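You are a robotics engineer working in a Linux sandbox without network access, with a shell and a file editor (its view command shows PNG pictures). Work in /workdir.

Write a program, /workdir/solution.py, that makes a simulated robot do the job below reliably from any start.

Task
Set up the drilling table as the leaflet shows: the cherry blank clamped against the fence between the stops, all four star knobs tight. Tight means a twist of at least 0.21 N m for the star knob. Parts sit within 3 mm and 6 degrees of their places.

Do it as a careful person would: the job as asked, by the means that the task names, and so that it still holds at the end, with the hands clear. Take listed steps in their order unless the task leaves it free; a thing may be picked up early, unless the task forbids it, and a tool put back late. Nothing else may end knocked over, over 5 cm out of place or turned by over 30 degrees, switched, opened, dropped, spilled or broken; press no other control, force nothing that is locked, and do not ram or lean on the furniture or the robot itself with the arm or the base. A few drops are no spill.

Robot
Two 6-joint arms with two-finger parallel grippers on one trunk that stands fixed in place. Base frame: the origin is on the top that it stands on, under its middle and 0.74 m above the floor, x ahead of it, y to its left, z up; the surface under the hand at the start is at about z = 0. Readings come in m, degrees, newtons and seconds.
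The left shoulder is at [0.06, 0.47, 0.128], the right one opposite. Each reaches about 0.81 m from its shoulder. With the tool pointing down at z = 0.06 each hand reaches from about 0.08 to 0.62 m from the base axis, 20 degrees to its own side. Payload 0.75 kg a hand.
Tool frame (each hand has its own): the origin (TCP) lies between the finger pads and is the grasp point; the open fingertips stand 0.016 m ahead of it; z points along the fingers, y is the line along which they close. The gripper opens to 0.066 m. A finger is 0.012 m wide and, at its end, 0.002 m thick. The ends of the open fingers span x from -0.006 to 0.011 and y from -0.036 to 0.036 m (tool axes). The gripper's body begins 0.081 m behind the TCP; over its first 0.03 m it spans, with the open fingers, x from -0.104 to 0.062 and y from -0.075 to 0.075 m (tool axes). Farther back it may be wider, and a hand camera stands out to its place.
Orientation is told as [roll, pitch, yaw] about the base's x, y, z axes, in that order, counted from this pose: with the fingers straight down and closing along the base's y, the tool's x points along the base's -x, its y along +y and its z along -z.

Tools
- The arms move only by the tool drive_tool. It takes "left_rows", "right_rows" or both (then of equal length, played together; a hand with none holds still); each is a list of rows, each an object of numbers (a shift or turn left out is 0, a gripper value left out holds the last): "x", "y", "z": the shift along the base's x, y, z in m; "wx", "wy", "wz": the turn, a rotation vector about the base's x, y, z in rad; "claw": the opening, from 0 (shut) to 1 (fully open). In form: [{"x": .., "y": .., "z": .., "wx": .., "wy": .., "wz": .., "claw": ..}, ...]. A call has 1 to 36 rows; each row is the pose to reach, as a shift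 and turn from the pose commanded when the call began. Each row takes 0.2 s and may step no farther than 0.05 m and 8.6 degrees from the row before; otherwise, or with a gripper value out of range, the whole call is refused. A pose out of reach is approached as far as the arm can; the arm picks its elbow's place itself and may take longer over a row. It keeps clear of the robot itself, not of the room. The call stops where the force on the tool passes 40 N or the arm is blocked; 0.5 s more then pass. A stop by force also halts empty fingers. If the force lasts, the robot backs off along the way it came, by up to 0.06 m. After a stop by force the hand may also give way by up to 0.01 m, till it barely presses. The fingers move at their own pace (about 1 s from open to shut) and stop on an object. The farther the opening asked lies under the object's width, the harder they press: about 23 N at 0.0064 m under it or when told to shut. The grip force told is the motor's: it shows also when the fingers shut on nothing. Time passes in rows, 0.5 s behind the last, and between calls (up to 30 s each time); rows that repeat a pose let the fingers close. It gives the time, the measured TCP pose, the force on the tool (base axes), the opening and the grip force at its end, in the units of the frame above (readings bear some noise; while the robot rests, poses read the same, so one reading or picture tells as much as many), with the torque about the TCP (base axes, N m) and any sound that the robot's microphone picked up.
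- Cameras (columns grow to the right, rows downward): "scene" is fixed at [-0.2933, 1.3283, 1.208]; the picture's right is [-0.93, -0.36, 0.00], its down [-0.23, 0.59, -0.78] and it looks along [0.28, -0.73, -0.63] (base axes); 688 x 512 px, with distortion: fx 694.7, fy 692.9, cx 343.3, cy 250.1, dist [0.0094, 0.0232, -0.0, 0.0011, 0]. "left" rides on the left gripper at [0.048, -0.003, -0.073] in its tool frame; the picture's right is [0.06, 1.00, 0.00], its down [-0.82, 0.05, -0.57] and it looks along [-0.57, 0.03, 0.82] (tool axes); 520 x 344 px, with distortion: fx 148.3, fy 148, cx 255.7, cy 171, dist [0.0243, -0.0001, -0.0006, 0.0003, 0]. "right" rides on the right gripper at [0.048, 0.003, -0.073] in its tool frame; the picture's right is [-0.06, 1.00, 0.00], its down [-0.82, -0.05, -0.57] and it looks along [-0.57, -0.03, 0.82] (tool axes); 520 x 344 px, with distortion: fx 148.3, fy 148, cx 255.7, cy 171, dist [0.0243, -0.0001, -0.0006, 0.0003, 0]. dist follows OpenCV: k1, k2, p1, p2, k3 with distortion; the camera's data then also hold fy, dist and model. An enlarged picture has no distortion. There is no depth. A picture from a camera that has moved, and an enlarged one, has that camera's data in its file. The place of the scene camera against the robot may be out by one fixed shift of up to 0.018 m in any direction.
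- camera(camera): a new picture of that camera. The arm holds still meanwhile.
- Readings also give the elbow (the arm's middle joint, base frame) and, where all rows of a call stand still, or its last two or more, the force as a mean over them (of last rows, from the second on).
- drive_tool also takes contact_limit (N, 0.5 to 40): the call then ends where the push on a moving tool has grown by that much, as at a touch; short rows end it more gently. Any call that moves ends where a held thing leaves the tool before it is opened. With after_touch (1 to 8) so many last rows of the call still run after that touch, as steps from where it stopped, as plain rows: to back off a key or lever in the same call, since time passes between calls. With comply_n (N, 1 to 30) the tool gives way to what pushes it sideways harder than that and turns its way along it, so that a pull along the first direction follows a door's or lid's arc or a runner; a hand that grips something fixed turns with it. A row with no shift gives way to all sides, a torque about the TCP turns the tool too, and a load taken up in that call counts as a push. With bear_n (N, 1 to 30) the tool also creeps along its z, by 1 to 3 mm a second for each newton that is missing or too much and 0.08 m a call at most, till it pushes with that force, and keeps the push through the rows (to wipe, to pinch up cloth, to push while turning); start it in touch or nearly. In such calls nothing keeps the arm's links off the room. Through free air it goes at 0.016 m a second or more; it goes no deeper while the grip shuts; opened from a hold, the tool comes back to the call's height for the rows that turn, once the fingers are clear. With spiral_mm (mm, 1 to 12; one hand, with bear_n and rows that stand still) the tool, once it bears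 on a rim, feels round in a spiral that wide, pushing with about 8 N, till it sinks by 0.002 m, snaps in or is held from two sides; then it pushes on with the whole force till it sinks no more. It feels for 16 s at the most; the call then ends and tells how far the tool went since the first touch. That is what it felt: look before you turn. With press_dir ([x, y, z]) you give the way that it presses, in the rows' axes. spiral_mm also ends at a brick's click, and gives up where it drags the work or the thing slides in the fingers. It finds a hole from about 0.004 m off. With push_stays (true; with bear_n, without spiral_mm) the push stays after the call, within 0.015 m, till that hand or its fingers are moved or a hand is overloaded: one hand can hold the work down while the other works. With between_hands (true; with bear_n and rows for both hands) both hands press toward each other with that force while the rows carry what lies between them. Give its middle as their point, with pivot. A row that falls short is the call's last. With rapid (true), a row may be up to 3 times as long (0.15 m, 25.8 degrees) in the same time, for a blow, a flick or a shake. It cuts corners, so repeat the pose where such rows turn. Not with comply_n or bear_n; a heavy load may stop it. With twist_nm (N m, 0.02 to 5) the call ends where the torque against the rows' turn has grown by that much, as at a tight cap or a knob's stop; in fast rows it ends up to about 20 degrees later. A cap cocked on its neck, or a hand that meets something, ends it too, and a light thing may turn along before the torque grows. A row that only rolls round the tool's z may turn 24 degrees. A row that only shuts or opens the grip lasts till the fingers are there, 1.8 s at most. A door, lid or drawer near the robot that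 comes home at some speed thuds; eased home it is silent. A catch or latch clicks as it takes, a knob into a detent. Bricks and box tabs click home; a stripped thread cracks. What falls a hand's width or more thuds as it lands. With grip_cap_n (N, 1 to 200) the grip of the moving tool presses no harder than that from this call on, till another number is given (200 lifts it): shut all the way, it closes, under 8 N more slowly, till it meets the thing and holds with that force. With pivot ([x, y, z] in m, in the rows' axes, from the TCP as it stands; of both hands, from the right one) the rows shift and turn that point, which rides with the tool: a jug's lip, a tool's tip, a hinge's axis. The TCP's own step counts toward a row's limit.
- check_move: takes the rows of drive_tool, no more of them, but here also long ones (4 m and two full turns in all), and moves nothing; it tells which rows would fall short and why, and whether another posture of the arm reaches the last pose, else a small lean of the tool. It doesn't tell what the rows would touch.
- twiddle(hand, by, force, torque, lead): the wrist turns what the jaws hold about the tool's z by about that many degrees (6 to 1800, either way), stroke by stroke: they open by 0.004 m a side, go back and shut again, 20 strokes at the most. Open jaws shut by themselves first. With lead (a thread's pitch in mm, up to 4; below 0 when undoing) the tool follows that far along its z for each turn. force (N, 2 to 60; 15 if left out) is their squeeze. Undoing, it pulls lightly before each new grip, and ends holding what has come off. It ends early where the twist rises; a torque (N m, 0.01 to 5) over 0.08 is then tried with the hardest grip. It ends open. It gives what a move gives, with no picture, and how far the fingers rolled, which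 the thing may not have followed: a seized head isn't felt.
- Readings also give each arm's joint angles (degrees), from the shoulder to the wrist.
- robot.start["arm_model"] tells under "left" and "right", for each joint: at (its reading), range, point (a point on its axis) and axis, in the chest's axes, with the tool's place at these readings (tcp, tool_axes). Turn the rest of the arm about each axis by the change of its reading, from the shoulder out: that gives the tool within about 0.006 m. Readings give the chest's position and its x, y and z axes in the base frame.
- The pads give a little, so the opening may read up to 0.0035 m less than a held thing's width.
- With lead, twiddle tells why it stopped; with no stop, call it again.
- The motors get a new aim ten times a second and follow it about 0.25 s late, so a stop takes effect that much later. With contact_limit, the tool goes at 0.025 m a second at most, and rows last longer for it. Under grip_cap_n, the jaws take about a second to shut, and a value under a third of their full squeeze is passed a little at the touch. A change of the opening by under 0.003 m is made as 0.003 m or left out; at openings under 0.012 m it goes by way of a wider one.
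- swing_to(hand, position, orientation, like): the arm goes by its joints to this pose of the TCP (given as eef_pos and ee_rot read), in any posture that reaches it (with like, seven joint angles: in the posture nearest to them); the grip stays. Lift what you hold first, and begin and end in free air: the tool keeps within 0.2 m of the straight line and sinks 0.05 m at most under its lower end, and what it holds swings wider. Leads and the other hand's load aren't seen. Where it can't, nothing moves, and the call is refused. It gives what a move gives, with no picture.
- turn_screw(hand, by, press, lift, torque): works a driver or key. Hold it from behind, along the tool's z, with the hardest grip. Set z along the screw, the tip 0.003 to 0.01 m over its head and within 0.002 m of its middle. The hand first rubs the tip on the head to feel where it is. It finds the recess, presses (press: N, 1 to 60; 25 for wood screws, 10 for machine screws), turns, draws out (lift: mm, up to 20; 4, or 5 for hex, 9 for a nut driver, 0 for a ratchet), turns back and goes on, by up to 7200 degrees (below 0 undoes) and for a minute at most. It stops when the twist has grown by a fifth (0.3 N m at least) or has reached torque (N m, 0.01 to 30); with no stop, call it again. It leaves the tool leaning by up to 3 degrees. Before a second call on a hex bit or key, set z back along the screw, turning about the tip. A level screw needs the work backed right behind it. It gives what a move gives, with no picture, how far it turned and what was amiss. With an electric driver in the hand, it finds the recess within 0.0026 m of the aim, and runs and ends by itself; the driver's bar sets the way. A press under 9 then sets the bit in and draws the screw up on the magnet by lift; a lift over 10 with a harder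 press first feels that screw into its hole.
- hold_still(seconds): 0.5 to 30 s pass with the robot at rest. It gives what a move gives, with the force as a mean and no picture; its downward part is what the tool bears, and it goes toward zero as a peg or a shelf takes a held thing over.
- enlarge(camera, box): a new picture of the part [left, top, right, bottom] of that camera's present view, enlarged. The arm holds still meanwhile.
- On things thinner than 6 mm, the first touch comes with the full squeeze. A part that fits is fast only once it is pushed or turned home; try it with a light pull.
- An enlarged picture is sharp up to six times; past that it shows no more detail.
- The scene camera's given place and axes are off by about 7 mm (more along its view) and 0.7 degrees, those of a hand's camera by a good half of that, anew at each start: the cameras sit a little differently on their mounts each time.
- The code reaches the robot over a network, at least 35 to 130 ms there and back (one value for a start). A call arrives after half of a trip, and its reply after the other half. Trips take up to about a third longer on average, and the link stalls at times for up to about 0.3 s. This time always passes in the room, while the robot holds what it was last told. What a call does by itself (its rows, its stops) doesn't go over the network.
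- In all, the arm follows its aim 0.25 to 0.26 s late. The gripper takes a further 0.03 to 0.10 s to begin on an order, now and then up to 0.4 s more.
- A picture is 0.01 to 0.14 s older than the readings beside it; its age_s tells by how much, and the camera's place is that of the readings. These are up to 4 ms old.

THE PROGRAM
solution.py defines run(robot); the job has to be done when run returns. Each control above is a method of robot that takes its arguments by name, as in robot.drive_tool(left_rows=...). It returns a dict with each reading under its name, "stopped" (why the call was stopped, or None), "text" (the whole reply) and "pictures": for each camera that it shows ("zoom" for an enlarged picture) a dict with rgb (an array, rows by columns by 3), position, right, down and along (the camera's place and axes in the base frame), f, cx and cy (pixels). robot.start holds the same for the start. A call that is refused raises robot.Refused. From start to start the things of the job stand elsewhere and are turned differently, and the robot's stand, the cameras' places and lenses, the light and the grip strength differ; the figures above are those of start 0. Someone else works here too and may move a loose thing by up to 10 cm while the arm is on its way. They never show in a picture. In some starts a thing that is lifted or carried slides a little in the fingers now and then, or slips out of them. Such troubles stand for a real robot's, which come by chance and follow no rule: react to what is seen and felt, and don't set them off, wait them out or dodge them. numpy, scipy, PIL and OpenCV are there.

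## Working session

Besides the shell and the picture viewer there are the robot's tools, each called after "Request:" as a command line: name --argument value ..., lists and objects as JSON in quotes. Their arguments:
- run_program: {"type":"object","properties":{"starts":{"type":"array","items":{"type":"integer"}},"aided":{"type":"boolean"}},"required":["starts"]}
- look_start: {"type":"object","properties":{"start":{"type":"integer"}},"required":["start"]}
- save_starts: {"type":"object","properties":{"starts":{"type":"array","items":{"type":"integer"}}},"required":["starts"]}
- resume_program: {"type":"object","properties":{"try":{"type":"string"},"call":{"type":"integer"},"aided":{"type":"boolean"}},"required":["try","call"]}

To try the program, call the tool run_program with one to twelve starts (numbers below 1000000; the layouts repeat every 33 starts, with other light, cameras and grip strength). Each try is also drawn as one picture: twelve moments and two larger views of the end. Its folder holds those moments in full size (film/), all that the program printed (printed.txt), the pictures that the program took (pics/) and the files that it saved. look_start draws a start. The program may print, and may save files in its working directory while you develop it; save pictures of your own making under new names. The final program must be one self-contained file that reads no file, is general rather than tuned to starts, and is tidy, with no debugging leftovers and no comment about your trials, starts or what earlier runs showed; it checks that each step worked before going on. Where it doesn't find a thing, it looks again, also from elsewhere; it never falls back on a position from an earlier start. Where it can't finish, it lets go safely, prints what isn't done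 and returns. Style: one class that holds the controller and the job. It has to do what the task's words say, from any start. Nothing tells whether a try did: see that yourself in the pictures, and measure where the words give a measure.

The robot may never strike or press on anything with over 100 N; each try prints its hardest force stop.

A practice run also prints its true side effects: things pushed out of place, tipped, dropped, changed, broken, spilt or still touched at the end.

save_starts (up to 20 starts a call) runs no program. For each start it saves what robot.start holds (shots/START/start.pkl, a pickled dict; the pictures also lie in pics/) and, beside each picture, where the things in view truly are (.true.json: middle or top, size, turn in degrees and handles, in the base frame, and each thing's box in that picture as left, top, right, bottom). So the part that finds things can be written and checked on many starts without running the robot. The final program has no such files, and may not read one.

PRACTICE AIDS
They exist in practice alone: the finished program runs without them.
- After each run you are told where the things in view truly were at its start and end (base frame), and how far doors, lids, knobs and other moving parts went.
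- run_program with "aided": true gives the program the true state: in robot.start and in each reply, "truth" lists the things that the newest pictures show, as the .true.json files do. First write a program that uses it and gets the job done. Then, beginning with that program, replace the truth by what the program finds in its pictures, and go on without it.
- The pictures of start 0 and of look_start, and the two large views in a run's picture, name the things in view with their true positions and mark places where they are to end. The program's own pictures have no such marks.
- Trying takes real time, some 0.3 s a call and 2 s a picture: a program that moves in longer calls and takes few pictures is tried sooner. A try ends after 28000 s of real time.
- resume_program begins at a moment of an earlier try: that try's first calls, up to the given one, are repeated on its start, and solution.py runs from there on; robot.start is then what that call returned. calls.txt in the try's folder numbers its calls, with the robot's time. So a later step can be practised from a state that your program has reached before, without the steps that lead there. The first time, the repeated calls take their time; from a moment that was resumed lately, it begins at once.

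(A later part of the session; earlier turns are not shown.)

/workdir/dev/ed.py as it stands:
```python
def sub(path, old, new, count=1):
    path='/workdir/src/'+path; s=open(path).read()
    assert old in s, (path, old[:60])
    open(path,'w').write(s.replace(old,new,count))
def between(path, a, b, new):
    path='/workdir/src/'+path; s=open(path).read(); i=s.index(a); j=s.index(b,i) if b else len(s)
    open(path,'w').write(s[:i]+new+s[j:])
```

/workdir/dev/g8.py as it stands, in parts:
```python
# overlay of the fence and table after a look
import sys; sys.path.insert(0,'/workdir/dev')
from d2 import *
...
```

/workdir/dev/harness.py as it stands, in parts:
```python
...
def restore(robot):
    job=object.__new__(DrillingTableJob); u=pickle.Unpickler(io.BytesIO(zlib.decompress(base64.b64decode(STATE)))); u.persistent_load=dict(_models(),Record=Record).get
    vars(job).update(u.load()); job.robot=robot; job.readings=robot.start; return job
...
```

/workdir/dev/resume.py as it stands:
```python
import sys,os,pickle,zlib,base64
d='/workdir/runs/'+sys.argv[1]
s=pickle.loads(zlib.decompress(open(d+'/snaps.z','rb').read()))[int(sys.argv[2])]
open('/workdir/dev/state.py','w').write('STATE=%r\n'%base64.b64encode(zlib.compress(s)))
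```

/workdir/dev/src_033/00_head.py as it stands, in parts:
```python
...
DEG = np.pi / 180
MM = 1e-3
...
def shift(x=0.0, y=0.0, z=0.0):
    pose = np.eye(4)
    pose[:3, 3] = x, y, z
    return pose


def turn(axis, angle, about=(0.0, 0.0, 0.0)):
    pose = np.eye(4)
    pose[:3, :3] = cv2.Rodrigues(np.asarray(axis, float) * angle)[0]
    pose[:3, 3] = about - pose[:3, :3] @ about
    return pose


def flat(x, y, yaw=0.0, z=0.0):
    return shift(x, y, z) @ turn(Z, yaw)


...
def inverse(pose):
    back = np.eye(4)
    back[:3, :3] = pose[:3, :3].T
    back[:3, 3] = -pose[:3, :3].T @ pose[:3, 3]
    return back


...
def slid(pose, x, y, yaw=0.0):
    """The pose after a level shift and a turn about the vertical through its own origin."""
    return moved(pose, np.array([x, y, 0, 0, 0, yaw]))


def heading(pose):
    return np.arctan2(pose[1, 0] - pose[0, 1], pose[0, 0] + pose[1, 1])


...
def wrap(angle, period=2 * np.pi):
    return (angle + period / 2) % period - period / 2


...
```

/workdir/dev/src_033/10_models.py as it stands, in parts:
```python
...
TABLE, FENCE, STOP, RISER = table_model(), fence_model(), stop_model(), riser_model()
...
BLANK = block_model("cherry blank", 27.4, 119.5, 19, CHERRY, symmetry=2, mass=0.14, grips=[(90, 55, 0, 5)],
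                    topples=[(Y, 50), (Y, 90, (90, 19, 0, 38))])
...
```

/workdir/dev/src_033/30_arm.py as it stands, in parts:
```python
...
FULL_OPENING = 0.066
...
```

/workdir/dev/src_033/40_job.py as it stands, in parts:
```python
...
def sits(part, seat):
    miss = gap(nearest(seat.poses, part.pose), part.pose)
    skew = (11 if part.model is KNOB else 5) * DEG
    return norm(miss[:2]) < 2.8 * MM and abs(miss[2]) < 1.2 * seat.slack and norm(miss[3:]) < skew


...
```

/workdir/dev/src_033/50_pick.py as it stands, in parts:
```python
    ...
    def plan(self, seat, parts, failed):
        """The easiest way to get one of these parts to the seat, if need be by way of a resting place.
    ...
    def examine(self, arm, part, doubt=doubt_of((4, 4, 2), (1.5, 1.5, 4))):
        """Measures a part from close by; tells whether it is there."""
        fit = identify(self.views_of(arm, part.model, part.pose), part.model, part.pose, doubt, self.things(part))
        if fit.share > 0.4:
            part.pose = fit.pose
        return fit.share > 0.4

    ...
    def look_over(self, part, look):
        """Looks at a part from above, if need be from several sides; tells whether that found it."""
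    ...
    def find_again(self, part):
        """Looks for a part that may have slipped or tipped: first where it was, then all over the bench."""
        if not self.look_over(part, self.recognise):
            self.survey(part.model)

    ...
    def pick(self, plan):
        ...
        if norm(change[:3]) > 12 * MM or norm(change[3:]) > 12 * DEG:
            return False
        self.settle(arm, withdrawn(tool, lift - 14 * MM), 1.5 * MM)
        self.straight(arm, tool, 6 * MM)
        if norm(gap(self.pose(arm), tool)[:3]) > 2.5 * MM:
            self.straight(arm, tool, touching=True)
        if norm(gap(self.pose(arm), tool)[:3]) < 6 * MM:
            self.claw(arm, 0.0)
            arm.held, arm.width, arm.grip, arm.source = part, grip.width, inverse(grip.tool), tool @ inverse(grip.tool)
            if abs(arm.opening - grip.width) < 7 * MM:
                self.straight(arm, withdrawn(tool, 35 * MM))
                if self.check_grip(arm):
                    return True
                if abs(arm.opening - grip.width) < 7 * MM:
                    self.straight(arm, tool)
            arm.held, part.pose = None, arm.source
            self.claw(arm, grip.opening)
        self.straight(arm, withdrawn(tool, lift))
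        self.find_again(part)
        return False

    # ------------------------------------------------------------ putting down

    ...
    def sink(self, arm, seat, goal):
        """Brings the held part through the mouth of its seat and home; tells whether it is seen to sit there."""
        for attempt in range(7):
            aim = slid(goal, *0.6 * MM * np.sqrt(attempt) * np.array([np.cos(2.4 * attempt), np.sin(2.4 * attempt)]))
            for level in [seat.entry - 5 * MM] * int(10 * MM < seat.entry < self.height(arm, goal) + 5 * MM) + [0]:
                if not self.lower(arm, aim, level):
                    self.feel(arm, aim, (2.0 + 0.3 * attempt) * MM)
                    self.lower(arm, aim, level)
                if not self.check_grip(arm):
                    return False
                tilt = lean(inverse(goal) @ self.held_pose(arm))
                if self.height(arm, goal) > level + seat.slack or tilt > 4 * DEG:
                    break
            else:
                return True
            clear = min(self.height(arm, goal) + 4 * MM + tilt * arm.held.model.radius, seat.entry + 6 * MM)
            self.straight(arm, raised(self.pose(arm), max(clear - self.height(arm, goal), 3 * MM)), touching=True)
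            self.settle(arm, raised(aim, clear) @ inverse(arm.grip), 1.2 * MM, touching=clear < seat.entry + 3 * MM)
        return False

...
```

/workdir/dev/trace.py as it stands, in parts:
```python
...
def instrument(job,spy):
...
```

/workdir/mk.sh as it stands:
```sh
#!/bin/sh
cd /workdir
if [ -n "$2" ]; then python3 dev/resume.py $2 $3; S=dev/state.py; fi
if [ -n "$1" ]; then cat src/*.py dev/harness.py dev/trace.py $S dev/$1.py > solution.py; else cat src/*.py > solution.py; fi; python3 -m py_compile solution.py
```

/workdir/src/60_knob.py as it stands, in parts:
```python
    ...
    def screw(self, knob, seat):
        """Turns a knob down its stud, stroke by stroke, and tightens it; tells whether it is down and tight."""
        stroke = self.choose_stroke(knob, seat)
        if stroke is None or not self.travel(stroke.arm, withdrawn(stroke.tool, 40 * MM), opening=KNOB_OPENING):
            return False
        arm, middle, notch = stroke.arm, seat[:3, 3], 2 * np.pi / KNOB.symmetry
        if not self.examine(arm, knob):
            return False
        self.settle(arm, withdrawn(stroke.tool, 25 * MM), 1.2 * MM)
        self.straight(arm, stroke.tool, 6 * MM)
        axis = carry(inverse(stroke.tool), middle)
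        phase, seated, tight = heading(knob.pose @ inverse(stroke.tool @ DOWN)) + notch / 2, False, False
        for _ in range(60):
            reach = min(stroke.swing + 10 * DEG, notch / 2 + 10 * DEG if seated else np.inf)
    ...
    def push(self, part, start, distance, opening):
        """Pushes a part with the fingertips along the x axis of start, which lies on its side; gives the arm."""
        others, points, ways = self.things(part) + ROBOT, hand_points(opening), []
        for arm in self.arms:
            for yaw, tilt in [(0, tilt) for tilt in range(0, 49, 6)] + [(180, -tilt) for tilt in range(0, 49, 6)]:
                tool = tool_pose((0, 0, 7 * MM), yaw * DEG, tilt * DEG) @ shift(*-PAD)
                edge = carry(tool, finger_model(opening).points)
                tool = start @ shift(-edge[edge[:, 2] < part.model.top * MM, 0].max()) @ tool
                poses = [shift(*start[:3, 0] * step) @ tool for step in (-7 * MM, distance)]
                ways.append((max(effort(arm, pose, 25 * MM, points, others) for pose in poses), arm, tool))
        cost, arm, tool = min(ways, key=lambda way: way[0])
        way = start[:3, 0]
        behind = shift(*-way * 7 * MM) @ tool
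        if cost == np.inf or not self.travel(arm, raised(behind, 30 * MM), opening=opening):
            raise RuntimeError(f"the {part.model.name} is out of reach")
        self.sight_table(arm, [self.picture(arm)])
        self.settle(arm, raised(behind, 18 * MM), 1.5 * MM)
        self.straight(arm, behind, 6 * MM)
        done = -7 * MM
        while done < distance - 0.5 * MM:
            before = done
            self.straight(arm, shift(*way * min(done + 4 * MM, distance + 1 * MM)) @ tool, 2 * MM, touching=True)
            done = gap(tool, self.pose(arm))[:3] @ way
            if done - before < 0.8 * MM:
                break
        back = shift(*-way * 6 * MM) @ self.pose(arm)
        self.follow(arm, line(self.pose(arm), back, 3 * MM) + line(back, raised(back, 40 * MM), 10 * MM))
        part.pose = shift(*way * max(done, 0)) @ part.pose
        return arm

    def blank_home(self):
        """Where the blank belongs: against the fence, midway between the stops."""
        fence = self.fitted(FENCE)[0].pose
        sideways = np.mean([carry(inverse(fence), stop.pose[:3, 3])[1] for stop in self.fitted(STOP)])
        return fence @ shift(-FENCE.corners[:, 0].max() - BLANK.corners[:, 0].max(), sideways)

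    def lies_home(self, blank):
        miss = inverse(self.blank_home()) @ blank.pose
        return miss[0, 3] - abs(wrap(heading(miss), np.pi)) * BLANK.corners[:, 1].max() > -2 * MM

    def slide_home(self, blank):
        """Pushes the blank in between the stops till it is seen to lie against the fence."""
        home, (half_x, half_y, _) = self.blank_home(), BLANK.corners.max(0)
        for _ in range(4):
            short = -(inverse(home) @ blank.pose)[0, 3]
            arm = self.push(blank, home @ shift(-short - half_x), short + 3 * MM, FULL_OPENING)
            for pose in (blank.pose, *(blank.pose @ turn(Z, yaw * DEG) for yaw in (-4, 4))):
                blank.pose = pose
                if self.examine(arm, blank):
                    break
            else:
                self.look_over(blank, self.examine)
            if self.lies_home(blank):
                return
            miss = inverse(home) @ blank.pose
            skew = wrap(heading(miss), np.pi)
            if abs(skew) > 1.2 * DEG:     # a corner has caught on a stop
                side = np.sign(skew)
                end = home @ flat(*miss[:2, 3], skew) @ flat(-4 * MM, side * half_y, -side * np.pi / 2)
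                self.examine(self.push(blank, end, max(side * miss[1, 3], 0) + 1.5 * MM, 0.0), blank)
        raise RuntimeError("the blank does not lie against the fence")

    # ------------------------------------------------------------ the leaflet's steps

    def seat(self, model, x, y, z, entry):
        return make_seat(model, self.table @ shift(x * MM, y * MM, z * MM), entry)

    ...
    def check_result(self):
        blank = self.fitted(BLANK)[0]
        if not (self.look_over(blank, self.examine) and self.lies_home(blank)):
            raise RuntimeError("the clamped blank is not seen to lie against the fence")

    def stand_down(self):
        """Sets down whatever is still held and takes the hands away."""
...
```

```bash
cd /workdir && cp -r src dev/src_034 && cat > dev/e40.py <<'EOF'
import sys; sys.path.insert(0,'/workdir/dev')
from ed import sub, between
sub('50_pick.py', '''            self.find_again(part)
        return sunk and (plan.via''', '''            self.find_again(part)
        elif sunk and not sits(part, seat):     # it may only have been seen at too flat an angle
            self.look_over(part, self.examine)
        return sunk and (plan.via''')
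sub('50_pick.py', '''            arm.held, arm.width, arm.grip, arm.source = part, grip.width, inverse(grip.tool), tool @ inverse(grip.tool)
''', '''            arm.held, arm.width, arm.source = part, grip.width, tool @ inverse(grip.tool)
            arm.grip = inverse(grip.tool @ shift(*(inverse(tool) @ self.pose(arm))[:3, 3] * (1, 0, 1)))
''')
sub('50_pick.py', '''        for attempt in range(7):
            aim = slid(goal, *0.6 * MM * np.sqrt(attempt) * np.array([np.cos(2.4 * attempt), np.sin(2.4 * attempt)]))
''', '''        spread = np.array([0.6, 2.0 if seat.model is FENCE else 0.6]) * MM     # its place is least sure along its length
        for attempt in range(7):
            aim = slid(goal, *spread * np.sqrt(attempt) * (np.cos(2.4 * attempt), np.sin(2.4 * attempt)))
''')
sub('60_knob.py', '''        """Pushes a part with the fingertips along the x axis of start, which lies on its side; gives the arm."""''',
'''        """Pushes a part with the fingertips along the x axis of start, which lies on its side; tells whether it could."""''')
sub('60_knob.py', '''            raise RuntimeError(f"the {part.model.name} is out of reach")
''', '''            return False
''')
sub('60_knob.py', '''        part.pose = shift(*way * max(done, 0)) @ part.pose
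        return arm
''', '''        part.pose = shift(*way * max(done, 0)) @ part.pose
        return True
''')
between('60_knob.py', '    def slide_home(', '    # ------------------------------------------------------------ the leaflet', '''    def nudge(self, blank, side, distance):
        """Pushes the blank along its length, from its end on this side; tells whether it could."""
        home = self.blank_home()
        miss = inverse(home) @ blank.pose
        middle = home @ flat(*miss[:2, 3], wrap(heading(miss), np.pi))
        end = middle @ flat(-4 * MM, side * BLANK.corners[:, 1].max(), -side * np.pi / 2)
        return self.push(blank, end, distance, 0.0) and self.examine(self.busy, blank)

    def slide_home(self, blank):
        """Pushes the blank in between the stops till it is seen to lie against the fence and in the table's middle."""
        home = self.blank_home()
        for attempt in range(5):
            short = -(inverse(home) @ blank.pose)[0, 3]
            if not self.push(blank, home @ shift(-short - BLANK.corners[:, 0].max()), short + 3 * MM, FULL_OPENING):
                break
            for pose in (blank.pose, *(blank.pose @ turn(Z, yaw * DEG) for yaw in (-4, 4))):
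                blank.pose = pose
                if self.examine(self.busy, blank):
                    break
            else:
                self.look_over(blank, self.examine)
            miss, aside = inverse(home) @ blank.pose, (inverse(self.table) @ blank.pose)[1, 3]
            skew = wrap(heading(miss), np.pi)
            if self.lies_home(blank):
                if attempt > 1 or abs(aside) < 2.2 * MM or not self.nudge(blank, np.sign(aside), abs(aside) - 0.5 * MM):
                    break
            elif abs(skew) > 1.2 * DEG:     # a corner has caught on a stop
                self.nudge(blank, np.sign(skew), max(np.sign(skew) * miss[1, 3], 0) + 1.5 * MM)
        if not self.lies_home(blank):
            raise RuntimeError("the blank does not lie against the fence")

''')
EOF
python3 dev/e40.py && ./mk.sh && python3 dev/lint.py; awk 'length>120{print FILENAME": "FNR}' src/*.py; ls dev/x*.py; cat dev/x9.py dev/x10.py 2>/dev/null | head -40
```

```text
unused ['__init__', '_']
undefined set()
1820 lines; longest 122
src/50_pick.py: 234
src/60_knob.py: 73
dev/x1.py
dev/x10.py
dev/x11.py
dev/x2.py
dev/x3.py
dev/x4.py
dev/x5.py
dev/x6.py
dev/x7.py
dev/x8.py
dev/x9.py
import re
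def experiment(robot):
    job=DrillingTableJob(robot); arm=job.arms[1]
    def chk(poses,**c):
        start=forward(arm,arm.command)[0]
        rows=[dict(zip(("x", "y", "z", "wx", "wy", "wz"),gap(start,p).tolist()),**c) for p in poses]
        t=robot.check_move(right_rows=rows)['text']; m=re.search(r'short by ([0-9.]*)',t)
        return 90+float(m.group(1))*1000 if m else 90
    for op in (.066,.04):
      job.claw(arm,op)
      for b,z in ((31,.022),(31,.04),(31,.06),(31,.08),(31,.1),(0,.022),(60,.022),(90,.022)):
        s=''
        for yaw in (0,15,30):
            s+=' |'
            for tilt in (0,-15,-30,-45):
                at=lambda rr,z: tool_pose(carry(flat(.06,-.47,b*DEG),(rr,0,z)),(b+yaw)*DEG,tilt*DEG)
                s+=' %3d'%chk([at(.25,.2),at(.22,z),at(.09,z)])
        print(op,'%3d %.3f'%(b,z),s)
def experiment(robot):
    job=DrillingTableJob(robot); instrument(job,robot)
    job.prepare(); rng=np.random.default_rng(int(abs(job.table[1,3])*1e7)); used=[]
    loose=[p for p in job.parts if not p.fitted]
    order=sorted(loose,key=lambda p:(p.model is not FENCE,p.model is not BLANK,rng.random()))
    for part in order:
        takes=[t for t in job.options(part.model,alike(part.model,part.pose),45*MM,part)]
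        takes=[t for t in takes if rng.random()<.35 and t.cost<12]+takes
        take=next((t for t in takes[:30] if job.can_take(t.arm,t.tool,t.grip.lift,t.grip.opening)),None)
        if take is None or not job.pick(Record(part=part,take=take)): continue
        arm=take.arm; best=None
        for _ in range(60):
            b=-arm.side*rng.uniform(-10,95)*DEG; r=rng.uniform(.25,.52); xy=carry(flat(*arm.shoulder[:2],b),(r,0,0))[:2]
            if norm(xy)<.2 or xy[0]>job.table[0,3]+.1 and abs(xy[1])<.3: continue
            d=min([norm(xy-u) for u in used]+[norm(xy-p.pose[:2,3])-p.model.radius+.03 for p in job.parts if p is not part])
            if best is None or d>best[0]: best=(d,xy,b)
        tool=job.pose(arm); b0=np.arctan2(*(tool[:2,3]-arm.shoulder[:2])[::-1])
        goal=turn(Z,best[2]-b0+rng.uniform(-.3,.3))@tool; goal[:2,3]=best[1]
        goal=aloft(arm,goal,hand_points(arm.opening,arm.grip,part.model))
        path=job.route(arm,goal)
        if path is None: job.put_back(arm); continue
        while len(path)>3 and np.abs(path[-1]-path[-2]).max()<1e-3: path.pop()
```

```bash
cd /workdir && cat > dev/e41.py <<'EOF'
import sys; sys.path.insert(0,'/workdir/dev')
from ed import sub, between
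sub('50_pick.py', '''* MM     # its place is least sure along its length''', '''* MM     # it is least sure along its length''')
sub('60_knob.py', '''which lies on its side; tells whether it could."""''', '''which lies on its side; tells if it could."""''')
EOF
python3 dev/e41.py; awk 'length>120{print FILENAME": "FNR}' src/*.py
cat > dev/x12.py <<'EOF'
def experiment(robot):
    job=restore(robot); instrument(job,robot)
    blank=[p for p in job.parts if p.model is BLANK][0]; blank.fitted=True
    job.slide_home(blank)
    job.check_result()
    job.stand_down()
EOF
./mk.sh x12 033_start75 577; sh dev/tr.sh 033_start75 570 600
```

```text
follow 570-570 True r z51.8 err 1.2 0.1 3.1 0.1 -0.2 -0.2 F [-8, -11, -4]
follow 571-571 True r z50.3 err 1.1 0.3 3.0 0.3 -0.2 -0.3 F [4, 3, 3]
lower 570-571 True level 0.0 miss 1.2 0.4 0.3 0.3 -0.2 -0.3
m 573 drilling table 0.79 483 -0.2 -0.2 -0.3 -0.0 -0.0 -0.0
m 573 cherry blank 0.82 256 -0.4 -0.0 -0.1 -0.1 0.3 0.0
check_grip 572-573 True -2.8 1.5 30.1 -0.0 -0.1 -0.3
sink 570-573 True
claw 574-574 64.0 -> 64.3 0.1 N
follow 575-575 True r z87.4 err -0.1 -0.2 -2.8 0.0 0.0 -0.3 F [10, 12, 2]
let_go 574-575 None
examine 576-577 True cherry blank 0.86 -2.6 0.5 30.0 -0.2 -0.1 -0.2
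travel 578-578 True r z83.2 err -0.1 0.6 -0.7 -0.1 -0.1 0.1 F [5, 8, 1]
m 579 drilling table 0.83 368 -0.5 -0.2 0.3 0.0 0.1 -0.0
follow 580-580 True r z71.2 err -1.3 -0.3 -0.7 -0.0 0.1 -0.1 F [-2, -2, -2]
follow 581-581 True r z53.2 err 0.2 -0.0 1.0 0.0 -0.0 -0.1 F [-1, -2, -1]
follow 582-582 True r z53.2 err 0.6 0.1 2.9 0.3 0.1 -0.0 F [-2, -4, -1]
follow 583-583 True r z53.2 err -0.2 0.9 1.6 0.3 -0.1 -0.0 F [-3, -2, -2]
follow 584-584 True r z53.2 err -0.8 1.8 2.2 0.3 0.1 0.2 F [-2, -1, 0]
follow 585-585 True r z53.2 err -2.5 3.1 3.3 0.4 -0.1 0.2 F [-1, 1, 0]
follow 586-586 True r z53.2 err -0.7 2.3 2.4 0.4 0.0 0.4 F [0, 2, 0]
follow 587-587 True r z53.2 err -1.3 2.7 2.9 0.3 -0.0 0.2 F [-5, -7, -2]
follow 588-588 True r z53.2 err -2.4 2.3 2.6 0.3 -0.0 0.3 F [-1, -3, 0]
follow 589-589 True r z53.2 err -1.7 1.8 2.4 0.3 -0.1 0.3 F [-5, -6, -2]
follow 590-590 True r z53.2 err -0.7 1.7 3.1 0.3 -0.1 0.3 F [-8, -11, -2]
follow 591-591 True r z53.2 err -1.5 2.2 3.4 0.4 -0.2 0.3 F [-5, -4, -2]
follow 592-592 True r z53.2 err -0.6 1.6 3.5 0.4 -0.1 0.1 F [-4, -4, -1]
follow 593-593 True r z53.2 err -2.8 2.3 3.7 0.3 0.1 0.0 F [-9, -10, -2]
follow 594-594 True r z53.2 err -3.4 2.5 3.3 0.3 0.1 0.0 F [-3, 0, 0]
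follow 595-595 True r z96.5 err 0.1 1.2 0.6 0.2 0.1 -0.1 F [4, 6, 1]
push 578-595 ..
examine 596-597 True cherry blank 0.79 23.4 3.1 29.7 -0.2 -0.5 -0.2
lies_home 598-597 True
slide_home 578-597 None
allows 598-598 True 481.7 -252.5 67.9 126.8 -127.6 0.7
plan 598-598 walnut riser cost 1.2 right at [482.0, -252.0, 27.0] slant 0 via None
travel 599-600 True r z67.9 err -0.3 -1.5 2.0 0.1 -0.1 -0.0 F [-8, -4, -2]
pick 599-608 True
deliver 599-634 True
install 598-634 INSTALLED walnut riser -44.8 -70.2 25.1 0.1 0.1 0.1
```

Request:
resume_program --try "033_start75" --call 577

```text
start 75: the program ran to its end; ended at 1471 s after 26 calls; force stops 0; side effects: none; picture: runs/035_start75/film.png
truly, at the start (base frame, m): drilling table middle [0.395, -0.04, 0.044], turned -90.0 degrees; backer insert middle [0.284, 0.321, 0.009], turned 78.0 degrees; maple fence middle [0.231, -0.056, 0.029], turned -94.0 degrees; cherry rail blank middle [0.312, 0.219, 0.01], turned 10.0 degrees; stop block middle [0.101, 0.112, 0.029], turned 39.0 degrees; walnut riser middle [0.483, -0.258, 0.015], turned -91.0 degrees; hold-down arm middle [0.49, -0.368, 0.008], turned 23.0 degrees; stop block middle [0.377, 0.401, 0.029], turned 18.0 degrees; walnut riser middle [0.063, -0.074, 0.015], turned 73.0 degrees; hold-down arm middle [0.37, -0.355, 0.008], turned -8.0 degrees; star knob middle [0.168, -0.299, 0.011], turned -34.0 degrees; star knob middle [0.233, -0.474, 0.011], turned -41.0 degrees; star knob middle [0.306, -0.379, 0.011], turned -48.0 degrees; star knob middle [0.204, -0.364, 0.011], turned -48.0 degrees; drilling table leaflet middle [0.637, -0.013, 0.133], turned -94.0 degrees
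truly, at the end (base frame, m): drilling table middle [0.394, -0.039, 0.044], turned -90.0 degrees; backer insert middle [0.414, -0.039, 0.021], turned 0.0 degrees; maple fence middle [0.465, -0.038, 0.059], turned -90.0 degrees; cherry rail blank middle [0.417, -0.037, 0.04], turned -90.0 degrees; stop block middle [0.466, -0.173, 0.06], turned -89.0 degrees; walnut riser middle [0.483, -0.258, 0.015], turned -91.0 degrees; hold-down arm middle [0.49, -0.368, 0.008], turned 23.0 degrees; stop block middle [0.464, 0.098, 0.06], turned 89.0 degrees; walnut riser middle [0.063, -0.074, 0.015], turned 73.0 degrees; hold-down arm middle [0.37, -0.355, 0.008], turned -8.0 degrees; star knob middle [0.168, -0.299, 0.011], turned -34.0 degrees; star knob middle [0.233, -0.474, 0.011], turned -41.0 degrees; star knob middle [0.464, 0.031, 0.085], turned -85.0 degrees; star knob middle [0.465, -0.109, 0.085], turned -92.0 degrees
cpu 2 calls 27
```

```bash
cd /workdir && cat runs/035_start75/trace.txt | cut -c1-120
```

```text
  travel 1-1 True r z83.2 err -0.1 -0.2 -0.8 -0.1 0.0 0.0 F [-1, -3, -2]
  m 2 drilling table 0.82 366 -0.3 -0.3 0.1 -0.0 0.1 -0.1
  follow 3-3 True r z71.2 err -0.8 0.7 -1.1 0.1 0.1 0.1 F [6, 9, 1]
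  follow 4-4 True r z53.2 err 0.1 -1.2 1.1 -0.1 -0.0 -0.1 F [-2, -3, -3]
  follow 5-5 True r z53.2 err 0.0 1.1 1.3 0.2 -0.0 -0.1 F [0, -1, -2]
  follow 6-6 True r z53.2 err -0.3 0.3 1.8 0.3 -0.1 0.0 F [-7, -9, -3]
  follow 7-7 True r z53.2 err -1.1 1.5 3.4 0.4 -0.3 0.1 F [-8, -10, -3]
  follow 8-8 True r z53.2 err -1.2 2.6 3.2 0.4 -0.2 0.2 F [1, 4, 2]
  follow 9-9 True r z53.2 err -1.1 2.8 3.7 0.5 -0.3 0.4 F [2, 5, 1]
  follow 10-10 True r z53.2 err -1.7 2.7 3.6 0.4 -0.1 0.3 F [-3, -6, -1]
  follow 11-11 True r z53.2 err -2.7 3.3 3.4 0.4 -0.1 0.3 F [-1, 2, 1]
  follow 12-12 True r z53.2 err -1.2 2.2 2.6 0.2 0.0 0.3 F [-6, -8, -3]
  follow 13-13 True r z53.2 err -0.5 3.3 2.8 0.5 -0.1 0.3 F [4, 9, 2]
  follow 14-14 True r z53.2 err -3.0 3.8 4.0 0.6 -0.2 0.3 F [-1, 1, -1]
  follow 15-15 True r z53.2 err -1.2 2.8 3.7 0.4 -0.1 0.3 F [1, 2, 1]
  follow 16-16 True r z53.2 err -2.1 1.9 3.3 0.4 -0.2 0.2 F [-5, -7, -2]
  follow 17-17 True r z53.2 err -2.4 2.2 3.7 0.5 0.0 0.1 F [-1, 2, 0]
  follow 18-18 True r z53.2 err -3.1 2.3 3.7 0.5 0.0 -0.1 F [-9, -10, -2]
  follow 19-19 True r z96.9 err -0.7 1.7 0.7 0.3 -0.1 0.3 F [7, 11, 2]
 push 1-19 True
 examine 20-21 True cherry blank 0.79 23.4 1.6 29.7 0.3 -0.5 0.2
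 lies_home 22-21 True
 lies_home 22-21 True
slide_home 1-21 None
 travel 22-22 True r z114.2 err 0.8 -0.5 0.7 -0.1 -0.1 -0.1 F [-4, -5, -3]
 examine 23-24 True cherry blank 0.84 23.3 1.7 29.1 0.6 -0.3 0.2
look_over 22-24 True
lies_home 25-24 True
park 26-26 None
```

```bash
cd /workdir && ./mk.sh x12 033_start75 597
```

```text
(no output)
```

Request:
resume_program --try "033_start75" --call 597

```text
start 75: the program ran to its end; ended at 1488 s after 15 calls; force stops 0; side effects: none; picture: runs/036_start75/film.png
truly, at the start (base frame, m): drilling table middle [0.395, -0.04, 0.044], turned -90.0 degrees; backer insert middle [0.284, 0.321, 0.009], turned 78.0 degrees; maple fence middle [0.231, -0.056, 0.029], turned -94.0 degrees; cherry rail blank middle [0.312, 0.219, 0.01], turned 10.0 degrees; stop block middle [0.101, 0.112, 0.029], turned 39.0 degrees; walnut riser middle [0.483, -0.258, 0.015], turned -91.0 degrees; hold-down arm middle [0.49, -0.368, 0.008], turned 23.0 degrees; stop block middle [0.377, 0.401, 0.029], turned 18.0 degrees; walnut riser middle [0.063, -0.074, 0.015], turned 73.0 degrees; hold-down arm middle [0.37, -0.355, 0.008], turned -8.0 degrees; star knob middle [0.168, -0.299, 0.011], turned -34.0 degrees; star knob middle [0.233, -0.474, 0.011], turned -41.0 degrees; star knob middle [0.306, -0.379, 0.011], turned -48.0 degrees; star knob middle [0.204, -0.364, 0.011], turned -48.0 degrees; drilling table leaflet middle [0.637, -0.013, 0.133], turned -94.0 degrees
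truly, at the end (base frame, m): drilling table middle [0.394, -0.039, 0.044], turned -90.0 degrees; backer insert middle [0.414, -0.039, 0.021], turned 0.0 degrees; maple fence middle [0.465, -0.038, 0.059], turned -90.0 degrees; cherry rail blank middle [0.417, -0.036, 0.04], turned -90.0 degrees; stop block middle [0.466, -0.173, 0.06], turned -89.0 degrees; walnut riser middle [0.483, -0.258, 0.015], turned -91.0 degrees; hold-down arm middle [0.49, -0.368, 0.008], turned 23.0 degrees; stop block middle [0.464, 0.098, 0.06], turned 89.0 degrees; walnut riser middle [0.063, -0.074, 0.015], turned 73.0 degrees; hold-down arm middle [0.37, -0.355, 0.008], turned -8.0 degrees; star knob middle [0.168, -0.299, 0.011], turned -34.0 degrees; star knob middle [0.233, -0.474, 0.011], turned -41.0 degrees; star knob middle [0.464, 0.031, 0.085], turned -85.0 degrees; star knob middle [0.465, -0.109, 0.085], turned -92.0 degrees
cpu 1 calls 16
```

```bash
cd /workdir && cat runs/036_start75/trace.txt | cut -c1-120
```

```text
  travel 1-1 True r z83.2 err 0.4 -0.1 0.3 0.1 -0.0 0.1 F [0, -1, -2]
  m 2 drilling table 0.90 333 -0.0 -0.2 0.1 -0.0 0.1 -0.0
  follow 3-3 True r z71.2 err -0.3 -1.2 1.0 -0.0 -0.0 0.0 F [1, -1, -1]
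  follow 4-4 True r z53.2 err -0.3 -1.2 -1.3 -0.1 -0.0 -0.0 F [-2, -6, -3]
  follow 5-5 True r z53.2 err 0.2 0.4 0.2 0.2 0.0 -0.1 F [3, 5, 0]
  follow 6-6 True r z53.2 err -1.8 1.1 0.8 0.2 0.0 0.1 F [0, 3, 1]
  follow 7-7 True r z53.2 err -4.2 1.4 0.9 0.1 0.3 0.0 F [-6, -5, -1]
  follow 8-8 True r z94.1 err -0.1 1.0 -1.0 0.2 -0.1 0.2 F [8, 12, 2]
 push 1-8 True
 examine 9-10 True cherry blank 0.79 23.4 3.4 29.7 -0.4 -0.6 -0.2
 lies_home 11-10 True
 push 11-10 False
 lies_home 11-10 True
slide_home 1-10 None
 travel 11-11 True r z114.2 err 0.1 -0.3 -1.4 -0.2 0.1 -0.2 F [2, 3, -1]
 examine 12-13 True cherry blank 0.83 23.3 2.2 29.1 0.5 -0.3 0.2
look_over 11-13 True
lies_home 14-13 True
park 15-15 None
```

```bash
cd /workdir && cat > dev/e42.py <<'EOF'
import sys; sys.path.insert(0,'/workdir/dev')
from ed import sub, between
sub('60_knob.py', '''        end = middle @ flat(-4 * MM, side * BLANK.corners[:, 1].max(), -side * np.pi / 2)
''', '''        clear_of_stop = min(-4 * MM, -20 * MM - miss[0, 3])
        end = middle @ flat(clear_of_stop, side * BLANK.corners[:, 1].max(), -side * np.pi / 2)
''')
EOF
python3 dev/e42.py; ./mk.sh x12 033_start75 597
```

```text
(no output)
```

Request:
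resume_program --try "033_start75" --call 597

```text
start 75: the program ran to its end; ended at 1544 s after 37 calls; force stops 0; side effects: none; picture: runs/037_start75/film.png
truly, at the start (base frame, m): drilling table middle [0.395, -0.04, 0.044], turned -90.0 degrees; backer insert middle [0.284, 0.321, 0.009], turned 78.0 degrees; maple fence middle [0.231, -0.056, 0.029], turned -94.0 degrees; cherry rail blank middle [0.312, 0.219, 0.01], turned 10.0 degrees; stop block middle [0.101, 0.112, 0.029], turned 39.0 degrees; walnut riser middle [0.483, -0.258, 0.015], turned -91.0 degrees; hold-down arm middle [0.49, -0.368, 0.008], turned 23.0 degrees; stop block middle [0.377, 0.401, 0.029], turned 18.0 degrees; walnut riser middle [0.063, -0.074, 0.015], turned 73.0 degrees; hold-down arm middle [0.37, -0.355, 0.008], turned -8.0 degrees; star knob middle [0.168, -0.299, 0.011], turned -34.0 degrees; star knob middle [0.233, -0.474, 0.011], turned -41.0 degrees; star knob middle [0.306, -0.379, 0.011], turned -48.0 degrees; star knob middle [0.204, -0.364, 0.011], turned -48.0 degrees; drilling table leaflet middle [0.637, -0.013, 0.133], turned -94.0 degrees
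truly, at the end (base frame, m): drilling table middle [0.394, -0.039, 0.044], turned -90.0 degrees; backer insert middle [0.414, -0.039, 0.021], turned 0.0 degrees; maple fence middle [0.465, -0.038, 0.059], turned -90.0 degrees; cherry rail blank middle [0.417, -0.039, 0.04], turned -90.0 degrees; stop block middle [0.466, -0.173, 0.06], turned -89.0 degrees; walnut riser middle [0.483, -0.258, 0.015], turned -91.0 degrees; hold-down arm middle [0.49, -0.368, 0.008], turned 23.0 degrees; stop block middle [0.464, 0.098, 0.06], turned 89.0 degrees; walnut riser middle [0.063, -0.074, 0.015], turned 73.0 degrees; hold-down arm middle [0.37, -0.355, 0.008], turned -8.0 degrees; star knob middle [0.168, -0.299, 0.011], turned -34.0 degrees; star knob middle [0.233, -0.474, 0.011], turned -41.0 degrees; star knob middle [0.464, 0.031, 0.085], turned -85.0 degrees; star knob middle [0.465, -0.109, 0.085], turned -92.0 degrees
cpu 3 calls 38
```

```bash
cd /workdir && cat runs/037_start75/trace.txt | cut -c1-120
```

```text
  travel 1-1 True r z83.2 err 0.3 0.0 0.6 -0.0 0.0 -0.1 F [2, 4, 0]
  m 2 drilling table 0.90 335 -0.1 -0.2 0.2 -0.0 0.2 0.0
  follow 3-3 True r z71.2 err 0.2 -1.0 0.1 0.1 0.0 -0.1 F [5, 6, 1]
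  follow 4-4 True r z53.2 err -1.0 -0.4 -0.2 0.0 -0.1 0.0 F [2, 4, 0]
  follow 5-5 True r z53.2 err -0.4 -0.3 0.6 -0.1 -0.1 -0.1 F [-6, -8, -3]
  follow 6-6 True r z53.2 err -1.4 0.7 -0.3 0.1 0.1 0.3 F [-2, -2, -2]
  follow 7-7 True r z53.2 err -3.9 1.2 -0.5 -0.0 0.3 0.3 F [-8, -8, -3]
  follow 8-8 True r z92.7 err -0.7 1.4 0.9 0.3 -0.1 0.3 F [6, 8, 1]
 push 1-8 True
 examine 9-10 True cherry blank 0.78 23.4 3.4 29.7 -0.4 -0.6 -0.3
 lies_home 11-10 True
   park 11-11 None
  travel 11-12 True l z83.0 err 1.5 2.3 -0.6 0.1 0.1 -0.2 F [-6, 7, -3]
  m 13 drilling table 0.89 159 -0.1 0.2 0.3 0.1 -0.2 -0.3
  follow 14-14 True l z71.0 err -0.1 -0.2 -0.7 0.0 0.2 -0.1 F [2, -2, -1]
  follow 15-15 True l z53.0 err 0.0 -0.1 0.8 -0.1 0.1 -0.1 F [0, -1, 0]
  follow 16-16 True l z53.0 err 0.4 0.0 0.5 -0.1 0.1 -0.2 F [-4, 5, -3]
  follow 17-17 True l z53.0 err -0.4 -0.1 1.6 -0.1 0.0 0.2 F [-2, 3, 0]
  follow 18-18 True l z53.0 err 1.3 0.3 0.7 -0.1 -0.1 0.2 F [-5, 6, -2]
  follow 19-19 True l z93.7 err 1.1 -0.1 0.1 -0.2 -0.2 0.0 F [5, -5, 2]
 push 11-19 True
 examine 20-21 True cherry blank 0.60 23.1 -0.1 30.3 0.2 0.2 0.1
   park 22-22 None
  travel 22-23 True r z83.2 err 0.1 0.2 -1.4 -0.0 0.2 0.0 F [4, 6, 1]
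  m 24 drilling table 0.89 333 -0.0 -0.1 0.1 0.0 0.1 0.0
  follow 25-25 True r z71.2 err 0.7 0.5 -0.9 -0.1 0.1 0.1 F [-2, -1, -3]
  follow 26-26 True r z53.2 err 0.1 0.1 1.6 -0.0 0.1 -0.1 F [6, 8, 2]
  follow 27-27 True r z53.2 err 0.3 -0.2 1.3 0.1 0.1 -0.1 F [-6, -8, -3]
  follow 28-28 True r z53.2 err -1.9 1.0 0.5 -0.1 0.1 0.3 F [1, 3, -1]
  follow 29-29 True r z53.2 err -4.0 1.7 0.2 -0.2 0.4 0.3 F [2, 7, 1]
  follow 30-30 True r z93.4 err -0.6 0.9 -0.0 -0.1 0.1 0.4 F [8, 12, 4]
 push 22-30 True
 examine 31-32 True cherry blank 0.77 23.4 -0.5 29.7 0.3 -0.5 0.2
 lies_home 33-32 True
 lies_home 33-32 True
slide_home 1-32 None
 travel 33-33 True r z114.2 err -0.6 -1.6 -0.2 -0.0 0.1 -0.0 F [-5, -6, -4]
 examine 34-35 True cherry blank 0.87 23.3 -0.4 29.1 0.6 -0.3 0.2
look_over 33-35 True
lies_home 36-35 True
park 37-37 None
```

```bash
cd /workdir && ./mk.sh && python3 dev/lint.py && ./mk.sh x8
```

```text
unused ['_', '__init__']
undefined set()
1821 lines; longest 120
```

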